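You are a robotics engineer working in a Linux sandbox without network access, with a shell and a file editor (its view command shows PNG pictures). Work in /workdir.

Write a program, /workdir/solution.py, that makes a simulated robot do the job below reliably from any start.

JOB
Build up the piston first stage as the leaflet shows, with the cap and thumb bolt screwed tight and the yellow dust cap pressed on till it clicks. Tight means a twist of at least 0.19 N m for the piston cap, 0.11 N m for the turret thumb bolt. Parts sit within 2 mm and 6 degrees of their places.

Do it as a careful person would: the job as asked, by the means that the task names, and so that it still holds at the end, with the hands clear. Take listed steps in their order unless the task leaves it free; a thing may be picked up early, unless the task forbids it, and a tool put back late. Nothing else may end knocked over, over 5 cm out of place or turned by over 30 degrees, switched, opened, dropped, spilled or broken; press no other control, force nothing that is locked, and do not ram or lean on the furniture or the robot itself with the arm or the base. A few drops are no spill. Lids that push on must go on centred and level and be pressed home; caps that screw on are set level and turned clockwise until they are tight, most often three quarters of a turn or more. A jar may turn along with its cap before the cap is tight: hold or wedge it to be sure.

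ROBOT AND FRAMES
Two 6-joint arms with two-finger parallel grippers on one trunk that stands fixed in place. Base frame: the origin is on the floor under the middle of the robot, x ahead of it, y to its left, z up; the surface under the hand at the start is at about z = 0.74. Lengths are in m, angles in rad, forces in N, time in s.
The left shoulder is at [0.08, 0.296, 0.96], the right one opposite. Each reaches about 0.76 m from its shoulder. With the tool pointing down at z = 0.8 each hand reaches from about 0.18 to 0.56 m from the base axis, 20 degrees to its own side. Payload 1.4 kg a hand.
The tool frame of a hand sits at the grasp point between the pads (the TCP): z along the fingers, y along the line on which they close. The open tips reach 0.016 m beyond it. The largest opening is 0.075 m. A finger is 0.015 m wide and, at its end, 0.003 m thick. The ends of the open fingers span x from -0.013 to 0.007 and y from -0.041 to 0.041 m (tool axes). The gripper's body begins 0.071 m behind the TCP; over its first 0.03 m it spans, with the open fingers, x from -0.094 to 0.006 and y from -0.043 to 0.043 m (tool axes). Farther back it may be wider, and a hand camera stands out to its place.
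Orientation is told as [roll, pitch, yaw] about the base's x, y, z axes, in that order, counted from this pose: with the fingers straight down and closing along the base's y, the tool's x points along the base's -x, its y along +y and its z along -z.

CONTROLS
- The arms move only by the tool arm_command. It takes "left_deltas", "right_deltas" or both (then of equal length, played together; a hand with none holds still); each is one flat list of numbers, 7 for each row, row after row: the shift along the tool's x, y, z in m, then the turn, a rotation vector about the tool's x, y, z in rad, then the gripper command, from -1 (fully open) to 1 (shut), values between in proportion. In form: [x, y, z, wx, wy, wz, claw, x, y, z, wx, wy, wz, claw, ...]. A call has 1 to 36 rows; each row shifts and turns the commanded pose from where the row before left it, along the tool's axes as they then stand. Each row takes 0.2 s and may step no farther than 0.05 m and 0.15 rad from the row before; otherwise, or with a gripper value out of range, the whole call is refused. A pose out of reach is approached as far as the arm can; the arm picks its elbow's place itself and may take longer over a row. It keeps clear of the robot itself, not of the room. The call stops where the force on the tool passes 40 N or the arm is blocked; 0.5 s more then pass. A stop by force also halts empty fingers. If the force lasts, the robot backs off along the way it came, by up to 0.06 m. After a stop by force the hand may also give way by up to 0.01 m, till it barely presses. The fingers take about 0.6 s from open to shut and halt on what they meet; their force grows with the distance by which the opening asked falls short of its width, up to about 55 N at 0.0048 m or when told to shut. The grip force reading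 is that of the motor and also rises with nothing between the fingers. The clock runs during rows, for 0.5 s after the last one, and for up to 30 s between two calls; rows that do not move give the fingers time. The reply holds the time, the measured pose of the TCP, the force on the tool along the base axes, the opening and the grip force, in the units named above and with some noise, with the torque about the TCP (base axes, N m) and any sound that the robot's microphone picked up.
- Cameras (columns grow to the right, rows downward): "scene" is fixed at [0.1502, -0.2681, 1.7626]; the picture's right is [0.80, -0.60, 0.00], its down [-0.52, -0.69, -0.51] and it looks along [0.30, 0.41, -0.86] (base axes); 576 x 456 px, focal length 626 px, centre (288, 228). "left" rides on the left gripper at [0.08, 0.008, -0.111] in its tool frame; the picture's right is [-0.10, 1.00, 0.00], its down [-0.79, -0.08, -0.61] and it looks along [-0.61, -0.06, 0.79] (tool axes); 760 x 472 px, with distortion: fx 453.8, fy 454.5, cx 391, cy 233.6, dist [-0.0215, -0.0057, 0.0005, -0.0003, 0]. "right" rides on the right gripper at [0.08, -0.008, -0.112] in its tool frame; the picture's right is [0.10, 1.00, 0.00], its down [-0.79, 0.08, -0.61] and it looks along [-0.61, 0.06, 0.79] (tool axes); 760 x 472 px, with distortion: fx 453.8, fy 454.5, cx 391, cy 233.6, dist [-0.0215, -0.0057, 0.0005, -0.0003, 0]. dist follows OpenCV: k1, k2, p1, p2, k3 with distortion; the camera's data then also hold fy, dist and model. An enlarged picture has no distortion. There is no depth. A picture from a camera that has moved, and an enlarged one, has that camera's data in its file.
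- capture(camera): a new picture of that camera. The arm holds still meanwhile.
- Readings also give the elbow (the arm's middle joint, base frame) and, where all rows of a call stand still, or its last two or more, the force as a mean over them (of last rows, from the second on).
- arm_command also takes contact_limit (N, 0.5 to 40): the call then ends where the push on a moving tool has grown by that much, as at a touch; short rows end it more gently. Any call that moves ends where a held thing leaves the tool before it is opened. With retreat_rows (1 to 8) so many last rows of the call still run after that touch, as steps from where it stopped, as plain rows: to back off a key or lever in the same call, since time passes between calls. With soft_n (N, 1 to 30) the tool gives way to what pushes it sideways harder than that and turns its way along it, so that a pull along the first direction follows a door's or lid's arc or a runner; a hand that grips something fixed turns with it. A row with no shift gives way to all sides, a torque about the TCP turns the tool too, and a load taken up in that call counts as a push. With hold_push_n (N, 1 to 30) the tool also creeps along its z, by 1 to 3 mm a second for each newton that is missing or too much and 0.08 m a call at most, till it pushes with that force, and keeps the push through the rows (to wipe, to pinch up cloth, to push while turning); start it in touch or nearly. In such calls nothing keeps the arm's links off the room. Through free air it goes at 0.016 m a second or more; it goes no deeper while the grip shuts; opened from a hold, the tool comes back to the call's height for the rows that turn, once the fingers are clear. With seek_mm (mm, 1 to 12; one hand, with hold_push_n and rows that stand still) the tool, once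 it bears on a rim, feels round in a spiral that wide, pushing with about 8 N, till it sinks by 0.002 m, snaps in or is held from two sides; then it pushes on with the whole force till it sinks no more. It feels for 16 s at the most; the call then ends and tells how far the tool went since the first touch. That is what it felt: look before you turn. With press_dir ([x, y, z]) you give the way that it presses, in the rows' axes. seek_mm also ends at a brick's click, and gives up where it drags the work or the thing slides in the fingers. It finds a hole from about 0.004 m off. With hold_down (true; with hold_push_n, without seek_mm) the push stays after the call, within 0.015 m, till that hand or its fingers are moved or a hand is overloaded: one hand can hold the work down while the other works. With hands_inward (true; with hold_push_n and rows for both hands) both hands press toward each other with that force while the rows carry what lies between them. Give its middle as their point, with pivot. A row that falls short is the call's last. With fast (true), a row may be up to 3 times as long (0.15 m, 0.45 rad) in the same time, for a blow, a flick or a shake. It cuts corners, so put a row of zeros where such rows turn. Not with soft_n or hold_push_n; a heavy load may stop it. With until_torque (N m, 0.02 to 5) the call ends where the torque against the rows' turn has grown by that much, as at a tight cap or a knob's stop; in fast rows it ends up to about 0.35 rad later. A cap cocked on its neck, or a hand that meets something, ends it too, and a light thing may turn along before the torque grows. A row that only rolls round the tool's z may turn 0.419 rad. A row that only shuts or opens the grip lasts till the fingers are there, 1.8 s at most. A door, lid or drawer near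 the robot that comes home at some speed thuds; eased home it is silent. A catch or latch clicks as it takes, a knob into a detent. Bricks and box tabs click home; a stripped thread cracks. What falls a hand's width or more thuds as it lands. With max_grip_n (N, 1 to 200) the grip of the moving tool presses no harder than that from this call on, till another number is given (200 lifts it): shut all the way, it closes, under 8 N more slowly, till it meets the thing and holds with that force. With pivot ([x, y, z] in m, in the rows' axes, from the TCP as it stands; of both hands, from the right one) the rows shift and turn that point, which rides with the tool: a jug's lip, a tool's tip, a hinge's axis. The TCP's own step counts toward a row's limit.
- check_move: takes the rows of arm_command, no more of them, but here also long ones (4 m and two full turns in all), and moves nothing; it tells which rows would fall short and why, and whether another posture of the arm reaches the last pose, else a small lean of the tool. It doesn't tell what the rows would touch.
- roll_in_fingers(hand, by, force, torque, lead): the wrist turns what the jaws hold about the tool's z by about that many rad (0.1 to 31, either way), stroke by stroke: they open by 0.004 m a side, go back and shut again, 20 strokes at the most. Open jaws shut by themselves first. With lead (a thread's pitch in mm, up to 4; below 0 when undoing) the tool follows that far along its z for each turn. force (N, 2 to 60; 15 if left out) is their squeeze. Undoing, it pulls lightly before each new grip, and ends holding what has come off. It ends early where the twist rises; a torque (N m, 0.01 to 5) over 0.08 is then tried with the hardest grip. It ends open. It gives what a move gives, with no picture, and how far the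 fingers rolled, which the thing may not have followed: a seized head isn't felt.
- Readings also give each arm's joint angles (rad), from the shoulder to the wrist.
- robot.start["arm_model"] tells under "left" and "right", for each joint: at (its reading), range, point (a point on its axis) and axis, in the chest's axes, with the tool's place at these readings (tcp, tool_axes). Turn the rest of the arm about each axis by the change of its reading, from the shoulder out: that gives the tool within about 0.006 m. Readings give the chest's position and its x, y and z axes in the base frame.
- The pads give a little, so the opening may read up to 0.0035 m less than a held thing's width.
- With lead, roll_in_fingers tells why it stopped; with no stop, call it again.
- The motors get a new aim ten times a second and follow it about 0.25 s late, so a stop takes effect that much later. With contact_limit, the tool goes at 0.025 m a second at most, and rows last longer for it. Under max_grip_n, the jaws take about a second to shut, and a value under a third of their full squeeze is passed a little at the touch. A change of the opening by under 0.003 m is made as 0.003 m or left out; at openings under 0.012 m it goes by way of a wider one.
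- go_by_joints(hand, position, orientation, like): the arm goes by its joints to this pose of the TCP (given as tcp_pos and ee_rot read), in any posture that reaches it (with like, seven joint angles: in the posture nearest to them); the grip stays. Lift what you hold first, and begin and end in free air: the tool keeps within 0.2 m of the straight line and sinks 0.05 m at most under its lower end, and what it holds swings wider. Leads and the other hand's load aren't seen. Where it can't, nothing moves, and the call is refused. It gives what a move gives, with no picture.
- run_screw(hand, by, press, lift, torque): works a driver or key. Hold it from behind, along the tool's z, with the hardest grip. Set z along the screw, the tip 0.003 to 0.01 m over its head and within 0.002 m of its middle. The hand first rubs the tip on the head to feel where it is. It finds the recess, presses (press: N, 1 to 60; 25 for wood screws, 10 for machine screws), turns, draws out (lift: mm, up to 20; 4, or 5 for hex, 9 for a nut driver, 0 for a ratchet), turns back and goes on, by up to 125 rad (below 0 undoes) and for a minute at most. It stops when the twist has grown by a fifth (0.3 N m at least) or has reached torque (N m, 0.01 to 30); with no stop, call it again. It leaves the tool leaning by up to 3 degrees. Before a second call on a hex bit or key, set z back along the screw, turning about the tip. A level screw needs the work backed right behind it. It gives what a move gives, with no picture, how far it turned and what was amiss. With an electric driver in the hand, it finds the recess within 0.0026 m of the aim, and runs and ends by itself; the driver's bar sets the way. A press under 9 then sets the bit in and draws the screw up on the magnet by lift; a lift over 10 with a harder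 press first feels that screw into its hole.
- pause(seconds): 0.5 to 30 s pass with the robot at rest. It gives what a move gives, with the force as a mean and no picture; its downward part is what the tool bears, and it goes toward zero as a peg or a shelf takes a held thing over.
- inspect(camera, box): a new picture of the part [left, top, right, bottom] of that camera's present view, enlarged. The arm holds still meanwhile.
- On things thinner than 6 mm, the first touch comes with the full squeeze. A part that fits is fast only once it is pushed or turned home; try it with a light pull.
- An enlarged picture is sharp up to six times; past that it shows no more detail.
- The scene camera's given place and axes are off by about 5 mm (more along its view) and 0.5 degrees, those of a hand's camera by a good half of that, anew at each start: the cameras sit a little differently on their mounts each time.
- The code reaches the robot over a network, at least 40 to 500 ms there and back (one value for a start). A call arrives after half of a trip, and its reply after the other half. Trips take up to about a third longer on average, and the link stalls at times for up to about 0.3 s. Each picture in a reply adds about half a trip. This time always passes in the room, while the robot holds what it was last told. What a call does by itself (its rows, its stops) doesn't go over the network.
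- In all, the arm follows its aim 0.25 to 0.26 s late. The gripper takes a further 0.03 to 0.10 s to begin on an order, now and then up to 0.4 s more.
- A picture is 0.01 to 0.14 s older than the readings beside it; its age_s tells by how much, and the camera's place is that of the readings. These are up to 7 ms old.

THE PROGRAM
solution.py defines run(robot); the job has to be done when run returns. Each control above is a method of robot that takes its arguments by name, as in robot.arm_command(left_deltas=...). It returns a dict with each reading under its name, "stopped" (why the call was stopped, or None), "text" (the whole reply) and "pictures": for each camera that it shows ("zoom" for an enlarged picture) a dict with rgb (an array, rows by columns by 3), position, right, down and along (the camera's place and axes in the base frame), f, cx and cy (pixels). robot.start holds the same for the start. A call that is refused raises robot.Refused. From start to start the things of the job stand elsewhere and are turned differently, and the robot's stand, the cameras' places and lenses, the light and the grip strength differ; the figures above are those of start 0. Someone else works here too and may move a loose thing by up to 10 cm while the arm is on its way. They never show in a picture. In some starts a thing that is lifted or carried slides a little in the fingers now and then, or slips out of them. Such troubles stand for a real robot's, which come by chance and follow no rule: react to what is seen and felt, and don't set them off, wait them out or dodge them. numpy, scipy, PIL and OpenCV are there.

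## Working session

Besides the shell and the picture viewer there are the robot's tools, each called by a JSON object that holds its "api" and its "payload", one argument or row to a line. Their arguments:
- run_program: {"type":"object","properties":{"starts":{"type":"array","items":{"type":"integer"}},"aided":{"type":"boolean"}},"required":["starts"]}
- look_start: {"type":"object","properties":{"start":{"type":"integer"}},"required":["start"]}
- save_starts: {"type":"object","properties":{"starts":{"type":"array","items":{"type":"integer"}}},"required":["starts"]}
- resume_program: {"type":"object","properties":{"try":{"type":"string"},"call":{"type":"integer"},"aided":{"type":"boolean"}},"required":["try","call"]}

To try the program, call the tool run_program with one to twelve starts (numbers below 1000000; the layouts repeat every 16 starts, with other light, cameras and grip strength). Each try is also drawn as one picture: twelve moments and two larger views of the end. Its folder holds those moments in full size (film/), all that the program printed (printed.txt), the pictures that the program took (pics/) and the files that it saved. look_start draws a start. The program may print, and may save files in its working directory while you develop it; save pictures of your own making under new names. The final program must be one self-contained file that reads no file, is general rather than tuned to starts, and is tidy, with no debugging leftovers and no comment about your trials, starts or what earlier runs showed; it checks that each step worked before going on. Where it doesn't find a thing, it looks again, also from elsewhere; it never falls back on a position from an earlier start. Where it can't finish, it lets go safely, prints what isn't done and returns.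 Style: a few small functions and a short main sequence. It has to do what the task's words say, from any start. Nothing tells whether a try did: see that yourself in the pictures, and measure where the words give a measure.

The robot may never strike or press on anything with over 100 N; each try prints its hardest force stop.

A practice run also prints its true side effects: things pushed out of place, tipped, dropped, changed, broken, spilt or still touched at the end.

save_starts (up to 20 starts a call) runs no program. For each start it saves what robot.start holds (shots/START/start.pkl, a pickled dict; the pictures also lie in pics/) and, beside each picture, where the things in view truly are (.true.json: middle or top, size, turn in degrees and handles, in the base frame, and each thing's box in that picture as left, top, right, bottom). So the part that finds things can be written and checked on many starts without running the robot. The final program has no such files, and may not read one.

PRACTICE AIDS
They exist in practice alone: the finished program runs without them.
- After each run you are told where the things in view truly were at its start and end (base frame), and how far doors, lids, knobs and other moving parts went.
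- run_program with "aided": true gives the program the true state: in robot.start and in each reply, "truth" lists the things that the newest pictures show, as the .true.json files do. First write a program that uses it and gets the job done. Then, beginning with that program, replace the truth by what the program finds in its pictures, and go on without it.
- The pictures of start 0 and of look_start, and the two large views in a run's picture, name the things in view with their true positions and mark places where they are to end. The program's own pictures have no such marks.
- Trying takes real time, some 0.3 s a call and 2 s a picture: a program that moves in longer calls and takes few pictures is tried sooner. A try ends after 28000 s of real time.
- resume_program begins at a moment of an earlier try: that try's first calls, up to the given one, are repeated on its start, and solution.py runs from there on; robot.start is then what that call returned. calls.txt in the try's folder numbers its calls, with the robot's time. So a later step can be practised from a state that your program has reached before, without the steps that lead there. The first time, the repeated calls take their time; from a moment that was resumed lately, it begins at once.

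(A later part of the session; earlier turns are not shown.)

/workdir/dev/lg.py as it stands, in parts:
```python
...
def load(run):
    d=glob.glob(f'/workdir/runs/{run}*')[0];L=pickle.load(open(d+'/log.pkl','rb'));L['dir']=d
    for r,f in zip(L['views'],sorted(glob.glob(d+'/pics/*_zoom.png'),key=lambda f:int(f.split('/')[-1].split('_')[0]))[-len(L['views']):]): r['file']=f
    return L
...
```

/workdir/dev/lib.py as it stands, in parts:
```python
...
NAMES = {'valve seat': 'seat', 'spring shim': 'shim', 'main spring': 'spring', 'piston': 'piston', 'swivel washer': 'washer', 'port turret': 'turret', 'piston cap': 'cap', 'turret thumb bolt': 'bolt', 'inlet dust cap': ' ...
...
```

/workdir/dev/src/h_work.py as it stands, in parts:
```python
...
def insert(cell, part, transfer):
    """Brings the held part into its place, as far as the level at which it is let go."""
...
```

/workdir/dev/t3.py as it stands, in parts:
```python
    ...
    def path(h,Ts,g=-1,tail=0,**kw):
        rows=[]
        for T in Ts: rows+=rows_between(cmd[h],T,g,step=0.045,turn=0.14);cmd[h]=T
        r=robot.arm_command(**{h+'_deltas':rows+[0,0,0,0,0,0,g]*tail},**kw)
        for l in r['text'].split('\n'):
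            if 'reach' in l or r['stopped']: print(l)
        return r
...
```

```bash
cd /workdir; cat dev/src/h_work.py dev/src/i_fasten.py; cat dev/harness.py
```

```text
# ---------------------------------------------------------------- taking and placing

def onto(pose, target):
    """The least motion that lays a pose's origin and axis on the target's."""
    return shift((target - pose)[:3, 3]) @ turn(swing(pose[:3, 2], target[:3, 2]), pose[:3, 3])


def recheck(cell, arm, part, reach):
    """Looks whether a loose part lies about as it is thought to, and corrects its pose."""
    thing = cell.loose[part]
    middle, axis = apply(thing.pose, part.middle), thing.pose[:3, 2]
    view = cell.look(arm, middle, max(1.3 * part.solid.size + 2.5 * reach, 0.06))
    poses = [thing.pose] + (guesses(part, view, middle) if reach > 0.01 else [])
    score, pose = recognise(view, part, poses, cell.things(but=thing), reach)
    if score < 0.1:
        del cell.loose[part]
        raise Trouble(f'the {part.name} is not where it was')
    if part.two_ended and pose[:3, 2] @ axis < 0:
        pose = pose @ part.flip
    move([thing], onto(thing.pose, pose))
    if pose[:3, 2] @ axis < np.cos(15 * DEG):
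        raise Trouble(f'the {part.name} lies at another angle')


def pick(cell, part, transfer):
    arm, thing = transfer.arm, cell.loose[part]
    thing.pose = transfer.source
    hold = best_hold(cell, arm, part, transfer.grasp, thing.pose, 0.04 * Z)
    closing = (thing.pose @ hold)[:3, 1]
    up = unit(Z - closing * closing[2])
    arm.grip(part.gap)
    travel(cell, arm, shift(0.04 * up) @ thing.pose @ hold)
    recheck(cell, arm, part, 0.016)
    arm.settle(shift(0.014 * up) @ thing.pose @ hold, -up, 0.002)
    recheck(cell, arm, part, 0.005)
    if norm(np.cross((thing.pose @ hold - arm.pose())[:3, 3], up)) > 0.0015:
        arm.settle(shift(0.014 * up) @ thing.pose @ hold, -up, 0.001)
    arm.creep((thing.pose @ hold - arm.pose())[:3, 3] @ up * up, 0.002)
    arm.grip(0, part.squeeze)
    arm.load = Thing(part.solid, inv(hold))
    del cell.loose[part]
    arm.slide(shift(0.04 * Z) @ arm.pose())
    if not -0.004 < arm.gap - part.widths[transfer.grasp] < 0.003:
        raise Trouble(f'the {part.name} is not in the fingers')


def let_go(arm, part):
    """Opens the fingers and draws them up clear of the part."""
    arm.grip(part.gap)
    arm.load = None
    arm.slide(shift(0.035 * Z) @ arm.pose())


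def set_down(cell, part, transfer):
    arm = transfer.arm
    goal = transfer.target @ best_hold(cell, arm, part, transfer.grasp, transfer.target, 0.04 * Z)
    travel(cell, arm, shift(0.03 * Z) @ goal)
    arm.settle(shift(0.01 * Z) @ goal, -Z, 0.003)
    arm.creep((goal[2, 3] - arm.pose()[2, 3] - 0.003) * Z)
    cell.loose[part] = Thing(part.solid, arm.pose() @ arm.load.pose)
    let_go(arm, part)


def side_view(cell, arm, point, hiding):
    """A view of the stack round a point, with its camera's pose corrected by the stack."""
    for attempt in range(3):
        if attempt > 1:
            look_from(cell, arm, point, 0.3, -np.copysign(0.8, arm.q[5]), 0.3)
        view = cell.look(arm, point, 0.14)
        if register(view, cell.stack, hiding, 0.006 * (1 + attempt), 0.012) > 0.3:
            return view
    raise Trouble(f'the {arm.name} camera does not see the body')


def fit_held(own, side, held, stack, tool, width):
    """Fits a held thing and both cameras to both views. Gives a score, the thing's pose in the hand's old place,
    and the motion of the hand."""
    of_load, of_hand, of_side = (np.kron(axis[:, None], rows) for axis, rows in zip((X, Y, Z), (
        freedom([0.001, 0.0003, 0.001], [0.005, 0.02, 0.005], tool), freedom(0.002, 0.005), freedom(0.001, 0.003))))
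    motions, scores = fit(width, Sight(own, [held], stack, of_load), Sight(own, stack, [held], -of_hand),
                          Sight(side, [held], stack, of_load + of_hand - of_side), Sight(side, stack, [held], -of_side))
    return (scores[0] + scores[2]) / 2, motions[0] @ held.pose, inv(motions[1])


def watch(cell, arm, part, first=False):
    """The true pose of the part in this arm's hand, where it may have slid or swung, from both hands' views."""
    held = Thing(part.solid, arm.pose() @ arm.load.pose)
    point = apply(held.pose, -0.015 * Z)
    side, own = side_view(cell, cell.other(arm), point, [held]), cell.look(arm, point, 0.14)
    side.hands, hand = own.hands, own.hands[cell.arms.index(arm)]
    if first:
        motion, _ = search(Sight(own, cell.stack, [held], freedom([0.005, 0.005, 0], 0, own.pose)))
        move([hand, own, held], inv(motion))
        move([hand, own, held], inv(fit(8, Sight(own, cell.stack, [held], freedom(0.002, 0.005)))[0][0]))
    best = fit_held(own, side, held, cell.stack, hand.pose, 4)
    for angle in (0, 0.12, -0.12, 0.25, -0.25):
        if best[0] > 0.42 and (angle or not first):
            break
        trial = Thing(part.solid, hand.pose @ turn(angle * Y, 0.012 * Z) @ arm.load.pose)
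        slides = freedom([0.007, 0.0015, 0.007], 0, hand.pose)
        move([trial], search(*(Sight(view, [trial], cell.stack, slides) for view in (own, side)))[0])
        other = fit_held(own, side, trial, cell.stack, hand.pose, 6)
        best = other if other[0] > best[0] + 0.02 + 0.2 * abs(angle) else best
    score, pose, motion = best
    arm.load.pose = inv(hand.pose) @ pose
    arm.learn(motion @ own.pose, pose[:3, 3])
    move([hand, own], motion)
    return motion @ pose, score, own, side


def line_up(cell, arm, part, pose, level, within):
    """Brings the held part onto the axis of its place, at that level. Gives its pose there."""
    for _ in range(5):
        arm.settle(onto(pose, part.at(level)) @ arm.pose(), -part.axis[:3, 2], within)
        pose = watch(cell, arm, part)
        off = inv(part.at(level)) @ pose
        if norm(off[:2, 3]) < within and abs(off[2, 3]) < 0.002 and norm(off[:2, 2]) < 0.02:
            break
    return pose


def insert(cell, part, transfer):
    """Brings the held part into its place, as far as the level at which it is let go."""
    arm, out = transfer.arm, part.axis[:3, 2]
    hold = best_hold(cell, arm, part, transfer.grasp, part.at(part.free), out * (part.entry + 0.02 - part.free))
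    if part.name in ('cap', 'bolt'):
        hold = best_stroke(cell, part, arm, [transfer.grasp])[1]
    park(cell, cell.other(arm))
    travel(cell, arm, part.at(part.entry + 0.016) @ hold)
    look_from(cell, cell.other(arm), part.at(part.entry)[:3, 3], 0.3, 0, 0.3)
    pose = watch(cell, arm, part)
    for _ in range(4):
        pose = line_up(cell, arm, part, pose, part.entry + 0.003, 0.0005)
        for level in (max(part.entry - 0.005, part.free - 0.001), part.free - 0.001):
            arm.creep((part.at(level) - pose)[:3, 3] @ out * out)
            pose = watch(cell, arm, part, 0.002)
            if (pose - part.at(level))[:3, 3] @ out > 0.003:
                break
        else:
            return pose
    raise Trouble(f'the {part.name} does not go in')


# ---------------------------------------------------------------- screwing and pressing

def best_stroke(cell, part, arm, grasps=slice(None)):
    """The cost, the first hold and the angle of the best clockwise stroke on the part at its place."""
    poses, costs = (table[:, grasps] for table in holds(cell, arm, part, part.at(part.home), 0.04 * Z))
    options = []
    for count in range(1, 13):
        total = costs[(np.arange(24)[:, None] - np.arange(count)) % 24].max(1) + 6 / count
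        best = np.unravel_index(total.argmin(), total.shape)
        options.append((total.min(), inv(part.at(part.home)) @ poses[best], (count - 1) * 15 * DEG))
    return min(options, key=lambda option: option[0])


def arc(arm, start, angle, sink=0.0):
    """The joint angles that turn a hand clockwise about the body's axis."""
    return arm.joints(np.array([shift(-min(a / 0.3, 1) * sink * Z) @ turn(-a * Z) @ start
                                for a in np.linspace(0, angle, 2 + int(angle / 0.125))]))


def pinch_pose(cell, gap):
    """The arm and the pose in which its fingers span the dust cap's end and the back of the inlet's wheel."""
    poses = np.array([INLET @ turn(angle * Z) @ frame(np.c_[-side * Y, side * Z, -X], (0.025, side * 0.0015, 0.023 + gap / 2))
                      for angle in np.arange(-90, 91, 5) * DEG for side in (1, -1)])
    options = []
    for arm in cell.arms:
        room = cell.room(poses, Gripper(gap).probes())
        costs = strain(arm, poses) + strain(arm, poses @ shift(-0.04 * Z)) + np.exp(-room / 0.001)
        options.append((costs.min(), arm, poses[costs.argmin()], room[costs.argmin()]))
    return min(options, key=lambda option: option[0])




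# ================================================================ dev harness
import pickle, time, traceback, os
cv2.setNumThreads(1)
np.set_printoptions(precision=2, suppress=True, linewidth=200)
LOG = dict(calls=[], views=[], notes=[])
class Spy:
    def __init__(self, robot):
        self.robot, self.start, self.Refused, self.n, self.last = robot, robot.start, robot.Refused, 0, robot.start
        self.t = 0; self.truth = {t['name']: t for t in robot.start.get('truth', [])}
        LOG['truth0'] = dict(self.truth); LOG['lens'] = {k: {a: b for a, b in p.items() if a != 'rgb'} for k, p in robot.start['pictures'].items()}
    def __getattr__(self, name):
        def call(**kw):
            t = time.time(); r = getattr(self.robot, name)(**kw); self.n += 1; self.last = r; self.t = r.get('time_s', self.t)
            for x in r.get('truth', []) or []: self.truth[x['name']] = x
            LOG['calls'].append(dict(n=self.n, name=name, kw=kw, real=time.time() - t, reply={k: v for k, v in r.items() if k != 'pictures'}))
            return r
        return call
SPY = None
def note(*a):
    s = '[%d %.0fs] ' % (SPY.n, SPY.t) + ' '.join(('%.2f' % x if isinstance(x, float) else str(x)) for x in a)
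    LOG['notes'].append(s); open('log.txt', 'a').write(s + '\n')
_look = Cell.look
def _spy_look(self, eye, point, span):
    v = _look(self, eye, point, span)
    v.rec = dict(n=SPY.n, eye=eye.name, pose0=v.pose.copy(), hands=[(h.solid.gap, h.pose) for h in v.hands], q=getattr(eye, 'q', None), aim=getattr(eye, 'aim', None),
                 point=np.array(point), span=span, pic={k: x for k, x in SPY.last['pictures']['zoom'].items() if k != 'rgb'}, fits=[], mount=eye.mount, base=self.arms[0].base)
    LOG['views'].append(v.rec); return v
Cell.look = _spy_look
def _name(solid):
    for k, s in SHAPES.items():
        if s is solid: return k
    if solid is PLATE.solid: return 'plate'
    return ('hand', solid.gap) if isinstance(solid, Gripper) else '?'
_fit = fit
def fit(views, things, others, *a):
    m, sc = _fit(views, things, others, *a)
    for v in views:
        if hasattr(v, 'rec'):
            v.rec['fits'].append(dict(cam=v.pose.copy(), things=[(_name(t.solid), m @ t.pose) for t in things], others=[(_name(t.solid), t.pose) for t in others], score=sc))
    return m, sc
_real_run = globals().get('run')
def run(robot):
    global SPY
    SPY = Spy(robot); t = time.time()
    try:
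        (globals().get('experiment') or _real_run)(SPY)
    except Exception:
        note(traceback.format_exc()); print('EXC', traceback.format_exc()[-150:])
    finally:
        note('real', time.time() - t, 'cpu', time.process_time())
        pickle.dump(LOG, open('log.pkl', 'wb'))

NAMES = {'valve seat': 'seat', 'spring shim': 'shim', 'main spring': 'spring', 'piston': 'piston', 'swivel washer': 'washer', 'port turret': 'turret', 'piston cap': 'cap', 'turret thumb bolt': 'bolt', 'inlet dust cap': 'dust', 'first stage body': 'body'}
PART = {p.name: p for p in PARTS}
def true_B():
    B = np.array(SPY.truth['first stage job board']['centre']) + [.025, 0, 0]; B[2] = .751; return B
def true_pose(name):
    t = [v for k, v in SPY.truth.items() if NAMES.get(k) == name][0]
    return frame(rot(t['yaw'] * DEG * Z) @ rot(t.get('tilt', 0) * DEG * Y), np.array(t['centre']) - true_B()) @ shift(-PART[name].middle)
def tell(name):
    for k, t in SPY.truth.items():
        if NAMES.get(k) == name: note('TRUE', name, (np.array(t['centre']) - true_B()) * 1000, 'tilt', t.get('tilt'), 'yaw', t['yaw'], 'z', np.array(t.get('foot_top_z', 0)) * 1000 - 751)
def checkpoint(cell, tag):
    st = dict(n=SPY.n, truth=SPY.truth, trunk=[t.pose for t in cell.trunk], stack=[(_name(t.solid), t.pose) for t in cell.stack], loose={p.name: t.pose for p, t in cell.loose.items()},
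              lens={e.name: e.lens for e in (cell.scene, *cell.arms)}, scene=cell.scene.mount,
              arms=[{k: (v if k != 'load' or v is None else (_name(v.solid), v.pose)) for k, v in a.__dict__.items() if k not in ('robot', 'lens')} for a in cell.arms])
    pickle.dump(st, open(f'ck_{tag}.pkl', 'wb')); note('CHECKPOINT', tag)
def restore(robot, path):
    st = pickle.load(open(path, 'rb')); robot.truth.update(st['truth']); robot.n = st['n']
    robot.start = dict(robot.start); robot.start['pictures'] = st['lens']
    rd = Arm.read; Arm.read = lambda s, r: setattr(s, 'q', MIDDLE); cell = Cell(robot); Arm.read = rd
    for t, p in zip(cell.trunk, st['trunk']): t.pose = p
    cell.stack = list(BODY) + [Thing(SHAPES[n], p) for n, p in st['stack'][3:]]; cell.loose = {PART[n]: Thing(SHAPES[n], p) for n, p in st['loose'].items()}
    cell.scene.mount = st['scene']
    for a, d in zip(cell.arms, st['arms']):
        a.__dict__.update(d)
        if a.load: a.load = Thing(SHAPES[a.load[0]], a.load[1])
    return cell
def traced(name, fmt):
    f = globals()[name]
    def g(*a, **k):
        r = f(*a, **k); note(name, *fmt(r, *a)); return r
    globals()[name] = g
def _off(part, pose):
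    o = inv(part.axis) @ pose; return 'xyz', o[:3, 3] * 1000, 'tilt', o[:2, 2] / DEG
def _scores(k): return np.array([v['fits'][-1]['score'] for v in LOG['views'][-k:] if v['fits']])
traced('watch', lambda r, cell, arm, part, *a: (*_off(part, r), 'load', arm.load.pose[:3, 3] * 1000, 'sc', np.array([v['fits'][1]['score'] for v in LOG['views'][-2:]] + [LOG['views'][-1]['fits'][-1]['score']]), ''.join(v['eye'][0] for v in LOG['views'][-2:])))
traced('recognise', lambda r, view, part, *a: (part.name, r[0], apply(r[1], part.middle) * 1000, r[1][:3, 2]))
_recognise = recognise
def recognise(view, part, poses, others, reach):
    r = _recognise(view, part, poses, others, reach)
    if hasattr(view, 'rec'): view.rec['fits'] = [f for f in view.rec['fits'] if f.get('final') or f['things'][0][0] not in PART] + [dict(cam=view.pose.copy(), things=[(part.name, r[1])], others=[(_name(t.solid), t.pose) for t in others], score=r[0], final=True)]
    return r
traced('plan', lambda r, cell, part: (part.name, r.arm.name, 'lean', -180 + 7.5 * (r.grasp % 48), 'grip', r.grasp // 48, 'cost', r.cost, None if r.target is None else (r.target[:3, 3] * 1000, r.target[:3, 2])))
traced('pick', lambda r, cell, part, tr: ('gap', tr.arm.gap * 1000, 'of', part.widths[tr.grasp] * 1000))
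_settle, _creep = Arm.settle, Arm.creep
def _s(self, goal, way, within):
    n = SPY.n; _settle(self, goal, way, within); note('  settle', SPY.n - n, (self.pose() - goal)[:3, 3] * 1000, 'sag', np.round(self.sag * 1000).astype(int))
def _c(self, motion, *a):
    p = self.pose(); r = _creep(self, motion, *a); note('  creep', motion * 1000, 'went', (self.pose() - p)[:3, 3] * 1000); return r
Arm.settle, Arm.creep = _s, _c
```

```bash
cd /workdir; cat dev/e6.py; cat dev/lib.py dev/lg.py dev/ed.py dev/fake.py; ls dev; ls runs | tail -30
```

```text
START = int(os.getcwd().split('start')[-1])
def sounds(r): return [l for l in r['text'].split('\n') if not l.startswith(('left', 'right', 'chest', 'time_s', 'truth', 'stops so'))]
def report(arm, tag):
    r = SPY.last; note(tag, 'F', np.array(r[arm.name + '_wrist_force']), 'T', np.array(r[arm.name + '_wrist_torque']), 'gap', arm.gap * 1000, 'ff', r[arm.name + '_finger_force'], 'lag', np.round((arm.aim - arm.q) * 1000).astype(int), sounds(r))
def tyaw(name): return [t['yaw'] for n, t in SPY.truth.items() if NAMES.get(n) == name][0]
def seen(cell, arm, part, thing):
    view = cell.look(arm, apply(thing.pose, part.middle) - 0.01 * part.axis[:3, 2], 0.15)
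    s0 = register(view, cell.stack, [thing], 0.008, 0.015)
    move([thing], search([view], [thing], cell.stack, [0.008 * part.axis[:3, 2], 0.002 * view.pose[:3, 0]])[0])
    m, sc = fit([view], [thing], cell.stack, [*(np.abs(part.axis[:3, :3]) @ [0.0003, 0.0003, 0.004]), .01, .01, .01], 5); move([thing], m)
    note('seen', *_off(part, thing.pose), 'sc', s0, sc, 'hand err', (view.pose @ inv(arm.mount) - arm.pose())[:3, 3] * 1000); tell(part.name)
    return view
def twist(arm):
    slope = (arm.joints(turn(-0.01 * Z) @ arm.pose()) - arm.q) / 0.01
    return float((STIFFNESS * (arm.aim - arm.q - arm.sag)) @ slope)
def stroke(arm, part, path, pieces=3):
    y, out = tyaw(part.name), []
    for piece in np.array_split(path[1:], pieces):
        if not len(piece): continue
        p0, y0 = arm.pose(), tyaw(part.name)
        try: arm.follow(piece)
        except Stopped as e: note(e); break
        r = SPY.last
        out.append('%.0f/%.0f tw %.2f Tz %.2f Fz %.1f %s|' % (-rotvec(arm.pose() @ inv(p0))[2] / DEG, (y0 - tyaw(part.name) + 90) % 360 - 90, twist(arm), r[arm.name + '_wrist_torque'][2], r[arm.name + '_wrist_force'][2], sounds(r) or ''))
    note('STROKE', part.name, 'ff', SPY.last[arm.name + '_finger_force'], *out)
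    return (y - tyaw(part.name) + 90) % 360 - 90, any('crack' in o for o in out)
def try_screw(cell, part, tr, pose, forces):
    arm = tr.arm; park(cell, cell.other(arm)); cell.look(arm, pose[:3, 3], .15)
    angle = best_stroke(cell, part, arm, [tr.grasp])[2]; note('first stroke', angle / DEG)
    if angle > .1 and START % 3:
        arm.grip(0, forces[0] + 6); path = arc(arm, arm.pose(), angle, 0.002); stroke(arm, part, path[margin(path) > 0.02])
    let_go(arm, part); thing = Thing(part.solid, pose); seen(cell, arm, part, thing); checkpoint(cell, 'free_' + part.name)
    park(cell, arm)
    cost, hold, angle, arm = min(((*best_stroke(cell, part, a), a) for a in cell.arms), key=lambda o: o[0])
    note('stroke', arm.name, 'cost', cost, 'angle', angle / DEG, 'lean', np.arccos(-hold[2, 2]) / DEG)
    arm.grip(part.gap); travel(cell, arm, part.at(part.free + 0.04) @ hold)
    view = seen(cell, arm, part, thing); arm.learn(view.pose, pose[:3, 3]); forces = list(forces)
    arm.slide(part.at(thing.pose[2, 3]) @ hold)
    for k in range(24):
        path = arc(arm, part.at(thing.pose[2, 3]) @ hold, angle, 0.002)
        arm.follow([path[0]]); arm.grip(0, forces[0]); report(arm, 'gripped %d' % forces[0])
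        went, crack = stroke(arm, part, path)
        arm.grip(part.gap)
        arm.follow(arc(arm, part.at(thing.pose[2, 3]) @ hold, angle)[::-1][1:])
        seen(cell, arm, part, thing)
        if went < 0.5 * angle / DEG or crack:
            checkpoint(cell, '%s_%d' % (part.name, k)); forces.pop(0); tell('body')
            if not forces or crack: break
    arm.slide(shift(0.04 * Z) @ arm.pose())
    return thing.pose
def sighted(cell, arm, point):
    view = cell.look(arm, point, 0.15); s = register(view, cell.stack, [], 0.008, 0.015); fix = view.pose @ inv(arm.camera())
    note('sighted', s, (apply(fix, arm.pose()[:3, 3]) - arm.pose()[:3, 3]) * 1000, rotvec(fix) / DEG); return fix
def try_press(cell, part, pose):
    for a in cell.arms: park(cell, a)
    thing = Thing(part.solid, pose); cell.stack.append(thing); gap = 0.044
    cost, arm, goal, room = pinch_pose(cell, gap); way = goal[:3, 2]; note('pinch', arm.name, cost, room * 1000, way)
    arm.grip(gap); travel(cell, arm, shift(-0.04 * way) @ goal); fix = sighted(cell, arm, INLET[:3, 3] - .02 * X)
    for _ in range(3):
        arm.settle(inv(fix) @ shift(-0.011 * way) @ goal, way, 0.0006); fix = sighted(cell, arm, INLET[:3, 3] - .02 * X)
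        miss = (fix @ arm.pose() - goal)[:3, 3]; note('miss', miss * 1000, 'gap', arm.gap * 1000)
        if abs(miss[0]) < 0.0007: break
    checkpoint(cell, 'pinch')
    arm.creep(-(miss @ way) * way, 0.002); fix = sighted(cell, arm, INLET[:3, 3] - .02 * X); note('miss', (fix @ arm.pose() - goal)[:3, 3] * 1000); tell('dust')
    for F in (6, 10, 14, 18, 22, 27, 33, 40, 48, 200):
        arm.grip(0, F); report(arm, 'squeeze %d' % F); r = SPY.last; tell('dust')
        if any('click' in s for s in sounds(r)): break
    fix = sighted(cell, arm, INLET[:3, 3] - .02 * X)
    arm.grip(gap); arm.slide(shift(-0.04 * way) @ arm.pose()); cell.stack.pop(); seen(cell, arm, part, thing); tell('body')
    return thing.pose
def experiment(robot):
    todo = ['dust'] if START % 16 in (0, 1, 6) else [p.name for p in PARTS]
    cell = set_up(robot)
    note('origin err', (inv(cell.arms[0].base)[:3, 3] - true_B()) * 1000)
    cell.look(cell.scene, (0, 0, 0), 1)
    for p in PARTS: cell.loose[p] = Thing(p.solid, true_pose(p.name))
    checkpoint(cell, 'setup')
    for name in todo:
        part = PART[name]
        for _ in range(8):
            tell(part.name); tr = None
            try:
                if part not in cell.loose:
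                    for a in cell.arms: park(cell, a)
                    cell.look(cell.scene, (0, 0, 0), 1); cell.loose[part] = Thing(part.solid, true_pose(name))
                tr = plan(cell, part); park(cell, cell.other(tr.arm))
                pick(cell, part, tr)
                if tr.target is not None:
                    set_down(cell, part, tr); continue
                checkpoint(cell, 'held_' + part.name)
                pose = insert(cell, part, tr); break
            except Trouble as e:
                note('trouble', e)
                if tr is None or (tr.arm.load and tr.arm.gap > 0.005): raise
                tr.arm.grip(OPEN); tr.arm.load = None
        tell(part.name); checkpoint(cell, 'in_' + part.name)
        if name in ('cap', 'bolt'):
            forces = {0: (8, 11, 15), 1: (10, 14, 20, 28, 40, 200), 2: (6, 8, 11, 15, 20, 28), 3: (12, 16)}[START % 4]
            pose = try_screw(cell, part, tr, pose, forces)
        else:
            let_go(tr.arm, part)
            thing = Thing(part.solid, pose); seen(cell, cell.other(tr.arm), part, thing); seen(cell, tr.arm, part, thing); pose = thing.pose
            checkpoint(cell, 'free_' + part.name)
        if name == 'dust': pose = try_press(cell, part, pose)
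        cell.stack.append(Thing(part.solid, part.at((inv(part.axis) @ pose)[2, 3] if name in ('cap', 'bolt') else part.home)))
        if name == 'cap':
            for p in PARTS[5:8]:
                d = pose[2, 3] - part.home; p.entry += d; p.free += d; p.home += d
        checkpoint(cell, part.name)
    for a in cell.arms: park(cell, a)
    cell.look(cell.scene, (0, 0, .05), .2)
# dev helper: loads the source pieces into this namespace
import os;os.environ["OMP_NUM_THREADS"]=os.environ["OPENBLAS_NUM_THREADS"]="1"
import glob,pickle,sys,os,time,json
for _f in sorted(glob.glob('/workdir/dev/src/[a-y]_*.py')): exec(compile(open(_f).read(),_f,'exec'))
np.set_printoptions(precision=2,suppress=True,linewidth=200)
exec(open('/workdir/dev/draw.py').read())
NAMES = {'valve seat': 'seat', 'spring shim': 'shim', 'main spring': 'spring', 'piston': 'piston', 'swivel washer': 'washer', 'port turret': 'turret', 'piston cap': 'cap', 'turret thumb bolt': 'bolt', 'inlet dust cap': 'dust', 'first stage body': 'body'}
cv2.setNumThreads(1)
import sys;sys.path.insert(0,'/workdir/dev')
from lib import *
def load(run):
    d=glob.glob(f'/workdir/runs/{run}*')[0];L=pickle.load(open(d+'/log.pkl','rb'));L['dir']=d
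    for r,f in zip(L['views'],sorted(glob.glob(d+'/pics/*_zoom.png'),key=lambda f:int(f.split('/')[-1].split('_')[0]))[-len(L['views']):]): r['file']=f
    return L
def solid(n):
    if isinstance(n,tuple): return Gripper(n[1])
    return PLATE.solid if n=='plate' else SHAPES.get(n)
def things(lst): return [Thing(solid(n),p) for n,p in lst if solid(n) is not None]
def view(L,r,pose=None):
    pic=dict(r['pic']);pic['rgb']=cv2.imread(r['file'])[...,::-1].copy()
    return View(pic,r['pose0'] if pose is None else pose,[Thing(Gripper(g),p) for g,p in r['hands']])
def shown(L,r,scale=1):
    """picture with the last fit of each group drawn"""
    v=view(L,r);im=(255*(v.rgb/255.)**.75).astype(np.uint8);last={}
    for f in r['fits']: last[str(f['things'][0][0])]=f
    txt='%d %s'%(r['n'],r['eye'])
    for k,f in last.items():
        v.pose=f['cam'];g=things(f['things']);hs=v.hands
        if 'hand' in k: v.hands=[]
        if not g: continue
        rows=v.outline(g,things(f['others']));v.hands=hs;txt+=' %s:%.2f'%(k[:7],f['score'])
        if len(rows)<2: continue
        uv,n=v.normals(rows[:,:3],rows[:,3:6]);_,ok=v.nearest_edges(uv,n,1.2)
        for (a,b),o in zip(uv,ok): cv2.circle(im,(int(a*16),int(b*16)),18,(0,255,0) if o>.25 else (255,0,255),-1,cv2.LINE_AA,4)
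    return label(upright(v,im),txt)
def show(L,ns=None,cols=3,size=(608,378)):
    sheet([shown(L,r) for r in L['views'] if ns is None or r['n'] in ns],cols,size=size)
if __name__=='__main__':
    L=load(sys.argv[1]);a,b=int(sys.argv[2]),int(sys.argv[3]);cols=int(sys.argv[4]) if len(sys.argv)>4 else 3
    show(L,range(a,b+1),cols,(1824//cols,1134//cols))
def sub(f,a,b):
    f=f if '/' in f else '/workdir/dev/src/'+f
    s=open(f).read();assert s.count(a)==1,(f,a,s.count(a));open(f,'w').write(s.replace(a,b))
def between(f,a,b,new):
    f=f if '/' in f else '/workdir/dev/src/'+f
    s=open(f).read();i=s.index(a);j=s.index(b,i) if b else len(s);open(f,'w').write(s[:i]+new+s[j:])
def truth_of(s):
    T={}
    for c in ('left','right','scene'):
        d=json.load(open(f'/workdir/shots/{s}/pics/000_{c}.true.json'))
        T.update({t['name']:t for t in (d if isinstance(d,list) else d['things'])})
    T.update({k:v for k,v in EXTRA.get(s,{}).items() if k not in T})
    return T
EXTRA={}
def truth_pose(part,t,B):
    yaw,tilt=t['yaw']*DEG,t.get('tilt',0)*DEG
    return frame(rot(yaw*Z)@rot(tilt*Y),np.array(t['centre'])-B)@shift(-part.middle)
class FakeRobot:
    def __init__(s,n): s.start=pickle.load(open(f'/workdir/shots/{n}/start.pkl','rb'))
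BODIES=[(.53,.07)]
def fake_cell(s):
    cell=Cell(FakeRobot(s));T=truth_of(s)
    B=np.array(T['first stage job board']['centre'])+[.025,0,0] if 'first stage job board' in T else np.array(T['first stage body']['centre']);B[2]=.751
    cell.set_origin(B)
    for a in cell.arms: a.q=a.aim=parking(a)
    P={p.name:p for p in PARTS}
    for n,t in T.items():
        if NAMES.get(n) in P: cell.loose[P[NAMES[n]]]=Thing(P[NAMES[n]].solid,truth_pose(P[NAMES[n]],t,B))
    return cell,B
ba.py
ba2.py
ba3.py
ba4.py
build.sh
cal1.py
cal2.pkl
cal2.py
draw.py
e1.py
e2.py
e3.py
e4.py
e5.py
e6.py
e7.py
ed.py
fake.py
fing.py
harness.py
k0.py
k1.py
k2.py
kerr.py
lg.py
lib.py
meas.py
rp.py
src
src_ctx5
t1.py
t10.py
t11.py
t12.py
t13.py
t14.py
t15.py
t2.py
t3.py
t4.py
t5.py
t6.py
t7.py
t8.py
t9.py
v0.py
v1.py
015_start6
015_start7
016_start16
016_start17
016_start18
016_start19
016_start20
016_start21
016_start22
016_start24
016_start25
016_start26
016_start28
016_start30
017_start32
017_start33
017_start35
017_start36
017_start37
017_start38
017_start39
017_start40
017_start42
017_start43
017_start45
017_start47
018_start0
018_start1
019_start2
019_start3
```

```bash
cd /workdir; grep -h -A3 "STROKE" runs/017_start37/log.txt | grep -v "^--" | cut -c1-330 | tail -32; grep -c "" runs/017_start*/log.txt
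```

```text
[297 498s] STROKE cap ff 10.20 55/55 tw 0.21 Tz 0.06 Fz 0.2 | 55/55 tw 0.34 Tz 0.06 Fz 0.0 | 56/55 tw 0.43 Tz 0.10 Fz 0.7 |
[300 505s] seen xyz [-0.05  0.07 68.32] tilt [-0.45 -0.45] sc 0.58 0.47 hand err [ 0.03 -1.62 -0.07]
[300 505s] TRUE cap [ -0.   0. 110.] tilt 0 yaw 31.00 z [ 68. 151.]
[302 508s] gripped 10 F [-0.3 -0.3  2.6] T [ 0.11  0.   -0.05] gap 41.20 ff 13.90 lag [  2   8   7 -20 -10   5] []
[305 515s] STROKE cap ff 8.20 55/55 tw 0.15 Tz 0.10 Fz -3.0 | 55/55 tw 0.33 Tz 0.10 Fz 0.5 | 55/34 tw 0.53 Tz 0.10 Fz -0.1 |
[308 522s] seen xyz [ 0.01  0.08 68.68] tilt [-0.16 -0.47] sc 0.54 0.50 hand err [ 0.09 -1.13  0.71]
[308 522s] TRUE cap [ -0.   0. 109.] tilt 0 yaw -113.00 z [ 68. 150.]
[310 526s] gripped 10 F [-0.7  0.5  0. ] T [ 0.02 -0.02  0.07] gap 41.80 ff 9.90 lag [-4  7  4  4 -5  5] []
[312 530s] STROKE cap ff 0.00 55/0 tw 0.08 Tz -0.03 Fz -1.4 |
[315 539s] seen xyz [ 0.02  0.09 68.59] tilt [-0.17 -0.48] sc 0.57 0.53 hand err [ 0.21 -1.62  0.63]
[315 539s] TRUE cap [ -0.   0. 109.] tilt 0 yaw -113.00 z [ 68. 150.]
[315 539s] CHECKPOINT cap_8
[319 545s] STROKE cap ff 1.10 54/2 tw 0.15 Tz 0.02 Fz -0.2 |
[323 555s] seen xyz [-0.    0.11 68.6 ] tilt [-0.16 -0.5 ] sc 0.57 0.50 hand err [-0.23 -1.52  0.39]
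[323 555s] TRUE cap [ -0.   0. 109.] tilt 0 yaw -115.00 z [ 68. 150.]
[323 555s] CHECKPOINT cap_9
[326 561s] STROKE cap ff 1.30
[330 572s] seen xyz [ 0.09  0.19 67.95] tilt [-0.5  -0.59] sc 0.55 0.48 hand err [-0.24 -1.37 -0.26]
[330 572s] TRUE cap [ -0.   0. 109.] tilt 0 yaw -115.00 z [ 68. 150.]
[330 572s] CHECKPOINT cap_10
[333 578s] STROKE cap ff 39.00
[337 588s] seen xyz [ 0.06  0.19 68.5 ] tilt [-0.26 -0.54] sc 0.56 0.53 hand err [ 0.11 -1.23  0.46]
[337 588s] TRUE cap [ -0.   0. 109.] tilt 0 yaw -115.00 z [ 68. 150.]
[337 588s] CHECKPOINT cap_11
[341 595s] STROKE cap ff 2.30 53/0 tw 0.57 Tz 0.40 Fz -0.2 |
[344 603s] seen xyz [ 0.12  0.28 67.9 ] tilt [-0.49 -0.58] sc 0.57 0.51 hand err [ 0.34 -0.96 -0.09]
[344 603s] TRUE cap [ -0.   0. 109.] tilt 0 yaw -115.00 z [ 68. 150.]
[344 603s] CHECKPOINT cap_12
[347 608s] STROKE cap ff 27.60
[351 618s] seen xyz [ 0.16  0.2  68.14] tilt [-0.46 -0.7 ] sc 0.56 0.53 hand err [-0.21 -1.34  0.39]
[351 618s] TRUE cap [ -0.   0. 109.] tilt 0 yaw -114.00 z [ 68. 150.]
[351 618s] CHECKPOINT cap_13
runs/017_start32/log.txt:105
runs/017_start33/log.txt:77
runs/017_start35/log.txt:82
runs/017_start36/log.txt:87
runs/017_start37/log.txt:278
runs/017_start38/log.txt:68
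runs/017_start39/log.txt:411
runs/017_start40/log.txt:67
runs/017_start42/log.txt:14
runs/017_start43/log.txt:422
runs/017_start45/log.txt:252
runs/017_start47/log.txt:88
```

```bash
cd /workdir; for s in 36 37 39 40 42 43 45 47; do echo "== $s"; grep -h "CHECKPOINT\|trouble\|Trouble" runs/017_start$s/log.txt | sed 's/CHECKPOINT//' | tr '\n' ' ' | sed 's/\[[0-9]* //g; s/\] */:/g' | cut -c1-700; echo; done; grep -h "seen" -A1 runs/017_start{36,39,40,42}/log.txt | grep -B1 "TRUE seat" | cut -c1-200 | head -20
```

```text
== 36
43s:setup 58s:held_seat 104s:in_seat 107s:free_seat 107s:seat 128s:held_shim 253s:trouble the shim does not go in     raise Trouble(f'the {part.name} does not go in') <run_path>.Trouble: the shim does not go in 

== 37
42s:setup 55s:held_seat 82s:in_seat 85s:free_seat 85s:seat 108s:held_shim 130s:in_shim 133s:free_shim 133s:shim 157s:held_spring 173s:in_spring 176s:free_spring 176s:spring 197s:held_piston 219s:in_piston 222s:free_piston 222s:piston 232s:trouble the cap lies at another angle 296s:held_cap 356s:in_cap 372s:free_cap 539s:cap_8 555s:cap_9 572s:cap_10 588s:cap_11 603s:cap_12 618s:cap_13 620s:cap 646s:held_washer 772s:trouble the washer does not go in     raise Trouble(f'the {part.name} does not go in') <run_path>.Trouble: the washer does not go in 

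== 39
42s:setup 56s:held_seat 123s:in_seat 126s:free_seat 126s:seat 146s:held_shim 216s:in_shim 219s:free_shim 219s:shim 241s:held_spring 295s:in_spring 298s:free_spring 298s:spring 322s:held_piston 373s:in_piston 377s:free_piston 377s:piston 405s:held_cap 482s:in_cap 490s:free_cap 674s:cap_10 690s:cap_11 692s:cap 714s:held_washer 746s:in_washer 749s:free_washer 749s:washer 770s:held_turret 803s:in_turret 807s:free_turret 807s:turret 829s:held_bolt 896s:in_bolt 903s:free_bolt 1178s:bolt_18 1192s:bolt_19 1194s:bolt 1224s:trouble the dust is not in the fingers 1255s:held_dust 1255s:trouble no free way for the right arm 

== 40
44s:setup 65s:held_seat 177s:in_seat 182s:free_seat 182s:seat 182s:trouble no way to take hold of the shim     raise Trouble(f'no way to take hold of the {part.name}') <run_path>.Trouble: no way to take hold of the shim 

== 42

== 43
42s:setup 58s:held_seat 166s:in_seat 170s:free_seat 170s:seat 181s:trouble the shim is not where it was 197s:trouble the shim is not where it was 212s:trouble the shim is not where it was 228s:trouble the shim is not where it was 244s:trouble the shim is not where it was 262s:trouble the shim is not where it was 277s:trouble the shim is not where it was 293s:trouble the shim is not where it was 294s:in_shim 299s:free_shim 299s:shim 318s:held_spring 395s:in_spring 398s:free_spring 398s:spring 419s:held_piston 471s:in_piston 474s:free_piston 474s:piston 535s:held_cap 634s:in_cap 647s:free_cap 833s:cap_11 848s:cap_12 850s:cap 878s:held_washer 946s:in_washer 949s:free_washer 949s:washer 976s:hel

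== 45
40s:setup 55s:held_seat 90s:in_seat 93s:free_seat 93s:seat 114s:held_shim 138s:in_shim 141s:free_shim 141s:shim 161s:held_spring 218s:in_spring 221s:free_spring 221s:spring 239s:held_piston 299s:in_piston 302s:free_piston 302s:piston 312s:trouble the cap lies at another angle 333s:held_cap 365s:in_cap 373s:free_cap 551s:cap_9 567s:cap_10 583s:cap_11 599s:cap_12 615s:cap_13 631s:cap_14 633s:cap 653s:held_washer 672s:trouble the cameras do not see the body     raise Trouble('the cameras do not see the body') <run_path>.Trouble: the cameras do not see the body 

== 47
48s:setup 69s:held_seat 110s:in_seat 115s:free_seat 115s:seat 141s:held_shim 299s:trouble the shim does not go in     raise Trouble(f'the {part.name} does not go in') <run_path>.Trouble: the shim does not go in 

[71 107s] seen xyz [-1.15  1.68 70.69] tilt [1.44 2.56] sc 0.64 0.48 hand err [ 0.18 -0.95  0.37]
[71 107s] TRUE seat [-0.  0. 66.] tilt 0 yaw -150.00 z [58. 74.]
[72 107s] seen xyz [-2.09  0.89 72.55] tilt [1.47 2.6 ] sc 0.59 0.33 hand err [ 0.29 -0.61 -1.36]
[72 107s] TRUE seat [-0.  0. 66.] tilt 0 yaw -150.00 z [58. 74.]
--
[87 126s] seen xyz [-1.05  0.01 69.81] tilt [-1.91 -1.  ] sc 0.63 0.41 hand err [-1.09  0.02 -1.21]
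[87 126s] TRUE seat [-0.  0. 66.] tilt 0 yaw 102.00 z [58. 74.]
[88 126s] seen xyz [-1.04  0.02 70.09] tilt [-1.9 -1. ] sc 0.58 0.31 hand err [ 0.99  0.09 -1.09]
[88 126s] TRUE seat [-0.  0. 66.] tilt 0 yaw 102.00 z [58. 74.]
--
[128 182s] seen xyz [ 8.72  5.81 72.01] tilt [ 0.5  -2.05] sc 0.58 0.38 hand err [-1.57 -0.39 -2.07]
[128 182s] TRUE seat [-0.  0. 66.] tilt 0 yaw -150.00 z [58. 74.]
[129 182s] seen xyz [ 9.83  4.24 69.71] tilt [ 0.51 -2.04] sc 0.57 0.08 hand err [-0.7   1.03 -0.43]
[129 182s] TRUE seat [-0.  0. 66.] tilt 0 yaw -150.00 z [58. 74.]
```

```bash
cd /workdir; ls runs/017_start43 | head -30; grep -il "someone" runs/*/*.txt | head -20; grep -ih "someone" runs/*/*.txt | cut -c1-250 | head; cat runs/017_start43/printed.txt | cut -c1-300 | head; grep "TRUE shim\|TRUE body" runs/017_start43/log.txt | head -12
```

```text
calls.txt
ck_bolt_2.pkl
ck_cap.pkl
ck_cap_11.pkl
ck_cap_12.pkl
ck_free_bolt.pkl
ck_free_cap.pkl
ck_free_piston.pkl
ck_free_seat.pkl
ck_free_shim.pkl
ck_free_spring.pkl
ck_free_turret.pkl
ck_free_washer.pkl
ck_held_bolt.pkl
ck_held_cap.pkl
ck_held_piston.pkl
ck_held_seat.pkl
ck_held_spring.pkl
ck_held_turret.pkl
ck_held_washer.pkl
ck_in_bolt.pkl
ck_in_cap.pkl
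ck_in_piston.pkl
ck_in_seat.pkl
ck_in_shim.pkl
ck_in_spring.pkl
ck_in_turret.pkl
ck_in_washer.pkl
ck_piston.pkl
ck_seat.pkl
EXC ^
Refused: row 1 steps farther than a row can; nothing moved

[119 170s] TRUE shim [-95. 190.  10.] tilt 0 yaw -90.00 z [ 9. 12.]
[126 182s] TRUE shim [-95. 190.  10.] tilt 0 yaw -90.00 z [ 9. 12.]
[134 198s] TRUE shim [-95. 190.  10.] tilt 0 yaw -90.00 z [ 9. 12.]
[142 213s] TRUE shim [-95. 190.  10.] tilt 0 yaw -90.00 z [ 9. 12.]
[150 230s] TRUE shim [-95. 190.  10.] tilt 0 yaw -90.00 z [ 9. 12.]
[158 245s] TRUE shim [-95. 190.  10.] tilt 0 yaw -90.00 z [ 9. 12.]
[167 263s] TRUE shim [-95. 190.  10.] tilt 0 yaw -90.00 z [ 9. 12.]
[175 278s] TRUE shim [-95. 190.  10.] tilt 0 yaw -90.00 z [ 9. 12.]
[183 294s] TRUE shim [-95. 190.  10.] tilt 0 yaw -90.00 z [ 9. 12.]
[186 299s] TRUE shim [-95. 190.  10.] tilt 0 yaw -90.00 z [ 9. 12.]
[187 299s] TRUE shim [-95. 190.  10.] tilt 0 yaw -90.00 z [ 9. 12.]
[522 833s] TRUE body [ 0.  0. 43.] tilt 0 yaw -90.00 z [ 0. 86.]
```

```bash
cd /workdir; cat > dev/t16.py <<'E'
import sys;sys.path.insert(0,'/workdir/dev')
from lib import *
# jumps of things between calls in aided runs
for d in sorted(glob.glob('/workdir/runs/01[2-7]_*')):
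    if not os.path.exists(d+'/log.pkl'): continue
    L=pickle.load(open(d+'/log.pkl','rb'));T=dict(L.get('truth0',{}));out=[]
    for c in L['calls']:
        for t in c['reply'].get('truth',[]) or []:
            n=t['name']
            if n in T and n not in NAMES or n=='first stage body' and n in T:
                dd=np.array(t['centre'])-T[n]['centre']
                if norm(dd)>0.0015 or abs(t['yaw']-T[n]['yaw'])>1.5: out.append((c['n'],n,np.round(dd*1000),t['yaw']-T[n]['yaw']))
            T[n]=t
    print(d[-12:],len(L['calls']),out[:6])
print(list(T))
E
python3 dev/t16.py | cut -c1-260
```

```text
Traceback (most recent call last):
  File "/workdir/dev/t16.py", line 12, in <module>
    if norm(dd)>0.0015 or abs(t['yaw']-T[n]['yaw'])>1.5: out.append((c['n'],n,np.round(dd*1000),t['yaw']-T[n]['yaw']))
                              ~^^^^^^^
KeyError: 'yaw'
```

```bash
cd /workdir; sed -i "s/abs(t\['yaw'\]-T\[n\]\['yaw'\])>1.5/abs(t.get('yaw',0)-T[n].get('yaw',0))>1.5/; s/t\['yaw'\]-T\[n\]\['yaw'\]))/t.get('yaw',0)-T[n].get('yaw',0)))/" dev/t16.py; python3 dev/t16.py | grep -v "\[\]$" | cut -c1-260; grep -rih "moved\|someone" runs/01[5-7]*/calls.txt | cut -c1-200 | head -5; grep "recognise shim" runs/017_start43/log.txt | head -4
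```

```text
s/015_start1 170 [(91, 'blue hose plug', array([  0., -64.,   0.]), 0.0), (92, 'blue hose plug', array([ 0., 64.,  0.]), 0.0), (92, 'blue hose plug', array([  0., -64.,   0.]), 0.0), (93, 'blue hose plug', array([ 0., 64.,  0.]), 0.0), (93, 'blue hose plug', a
/016_start17 142 [(64, 'blue hose plug', array([  0., -64.,   0.]), 0.0), (65, 'blue hose plug', array([ 0., 64.,  0.]), 0.0), (65, 'blue hose plug', array([  0., -64.,   0.]), 0.0), (66, 'blue hose plug', array([ 0., 64.,  0.]), 0.0), (66, 'blue hose plug', a
/016_start21 163 [(77, 'blue hose plug', array([  0., -64.,   0.]), 0.0), (78, 'blue hose plug', array([ 0., 64.,  0.]), 0.0), (78, 'blue hose plug', array([  0., -64.,   0.]), 0.0), (79, 'blue hose plug', array([ 0., 64.,  0.]), 0.0), (79, 'blue hose plug', a
/016_start22 154 [(104, 'first stage body', array([15.,  0.,  0.]), -3.0)]
/017_start32 177 [(29, 'blue hose plug', array([  0., -64.,   0.]), 0.0), (30, 'blue hose plug', array([ 0., 64.,  0.]), 0.0), (30, 'blue hose plug', array([  0., -64.,   0.]), 0.0), (31, 'blue hose plug', array([ 0., 64.,  0.]), 0.0), (31, 'blue hose plug', a
/017_start33 125 [(40, 'blue hose plug', array([  0., -64.,   0.]), 0.0), (41, 'blue hose plug', array([ 0., 64.,  0.]), 0.0), (41, 'blue hose plug', array([  0., -64.,   0.]), 0.0), (42, 'blue hose plug', array([ 0., 64.,  0.]), 0.0), (42, 'blue hose plug', a
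/017_start37 468 [(193, 'blue hose plug', array([  0., -64.,   0.]), 0.0), (194, 'blue hose plug', array([ 0., 64.,  0.]), 0.0), (194, 'blue hose plug', array([  0., -64.,   0.]), 0.0), (195, 'blue hose plug', array([ 0., 64.,  0.]), 0.0), (195, 'blue hose plu
/017_start39 768 [(278, 'blue hose plug', array([  0., -64.,   0.]), 0.0), (279, 'blue hose plug', array([ 0., 64.,  0.]), 0.0), (279, 'blue hose plug', array([  0., -64.,   0.]), 0.0), (280, 'blue hose plug', array([ 0., 64.,  0.]), 0.0), (280, 'blue hose plu
/017_start45 400 [(237, 'blue hose plug', array([  0., -64.,   0.]), 0.0), (238, 'blue hose plug', array([ 0., 64.,  0.]), 0.0), (238, 'blue hose plug', array([  0., -64.,   0.]), 0.0), (239, 'blue hose plug', array([ 0., 64.,  0.]), 0.0), (239, 'blue hose plu
['valve seat', 'spring shim', 'main spring', 'piston', 'swivel washer', 'port turret', 'piston cap', 'turret thumb bolt', 'inlet dust cap', 'first stage body', 'first stage job board', 'blue hose', 'first stage leaflet', 'blue hose plug']
[123 178s] recognise shim 0.40 [-91.75 180.95   1.71] [0. 0. 1.]
[125 181s] recognise shim -0.11 [-96.62 176.08   1.71] [0. 0. 1.]
[131 194s] recognise shim 0.38 [-92.78 177.76   1.57] [ 0. -0.  1.]
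[133 197s] recognise shim -0.16 [-99.1  176.07   1.57] [ 0. -0.  1.]
```

```bash
cd /workdir; sed -i "s/if n in T and n not in NAMES or/if n in T and n not in NAMES and 'plug' not in n or/" dev/t16.py; python3 dev/t16.py | grep -v "\[\]$" | cut -c1-300; grep -B3 -A6 "^\[10[2-5] " runs/016_start22/log.txt | cut -c1-220 | head -30; python3 - <<'E'
import pickle
L=pickle.load(open('/workdir/runs/016_start22/log.pkl','rb'))
for k in ('first stage body','first stage job board','blue hose','first stage leaflet'): print(L['truth0'].get(k))
E
```

```text
/016_start22 154 [(104, 'first stage body', array([15.,  0.,  0.]), -3.0)]
/017_start45 400 [(376, 'first stage body', array([-22.,  -7.,   0.]), -28.0)]
['valve seat', 'spring shim', 'main spring', 'piston', 'swivel washer', 'port turret', 'piston cap', 'turret thumb bolt', 'inlet dust cap', 'first stage body', 'first stage job board', 'blue hose', 'first stage leaflet', 'blue hose plug']
[101 124s] seen xyz [-0.14 -0.04 40.24] tilt [1.93 3.  ] sc 0.58 0.31 hand err [0.72 0.81 0.35]
[101 124s] TRUE dust [-50.   0.  51.] tilt 89 yaw -92.00 z [33. 69.]
[101 124s] TRUE body [-0.  0. 43.] tilt 0 yaw -90.00 z [ 0. 86.]
[102 125s] push 20 went [ 8.72 -3.53  3.01] turn [-0.23 -1.31 -0.96] F [-18.8  -1.6  -1.1] T [-0.01  0.1   0.05] gap 27.50 ff 30.40 lag [ -56  -18  -69 -262 -144   -8] None []
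[103 125s] seen xyz [-0.2  -0.05 40.04] tilt [1.94 2.98] sc 0.56 0.29 hand err [0.37 0.54 0.06]
[103 125s] TRUE dust [-49.   0.  51.] tilt 89 yaw -92.00 z [33. 69.]
[103 125s] TRUE body [-0.  0. 43.] tilt 0 yaw -90.00 z [ 0. 86.]
[104 127s] stopped F [-1.2  1.7 -1.8] T [-0.03  0.08  0.03] gap 27.50 ff 30.10 lag [0 0 0 0 0 0] stopped in row 3 (right hand): the arm was blocked; the commanded pose is now the measured one ['stops so far: 1', 'stopped
[105 129s] eased F [-0.7  1.1 -2.1] T [0.02 0.06 0.03] gap 27.50 ff 29.70 lag [ 0  0  0 -1  0  0] None ['stops so far: 1']
[108 131s] seen xyz [-0.34  0.02 39.77] tilt [1.42 2.98] sc 0.42 0.42 hand err [-13.25   1.05  -0.74]
[108 131s] TRUE dust [-35.   2.  50.] tilt 90 yaw -92.00 z [32. 69.]
[108 131s] TRUE body [15.  0. 43.] tilt 0 yaw -93.00 z [ 0. 86.]
[109 131s] seen xyz [-0.35  2.01 40.9 ] tilt [1.26 3.11] sc 0.32 0.44 hand err [-8.18  1.49 -2.99]
[109 131s] TRUE dust [-35.   2.  50.] tilt 90 yaw -92.00 z [32. 69.]
[109 131s] TRUE body [15.  0. 43.] tilt 0 yaw -93.00 z [ 0. 86.]
{'name': 'first stage body', 'centre': [0.48, -0.03, 0.794], 'size': [0.13, 0.1, 0.086], 'yaw': -90.0, 'tilt': 0, 'foot_top_z': [0.751, 0.837]}
{'name': 'first stage job board', 'centre': [0.455, -0.03, 0.755], 'size': [0.56, 0.28, 0.031], 'yaw': -90.0, 'tilt': 0, 'foot_top_z': [0.74, 0.771]}
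None
None
```

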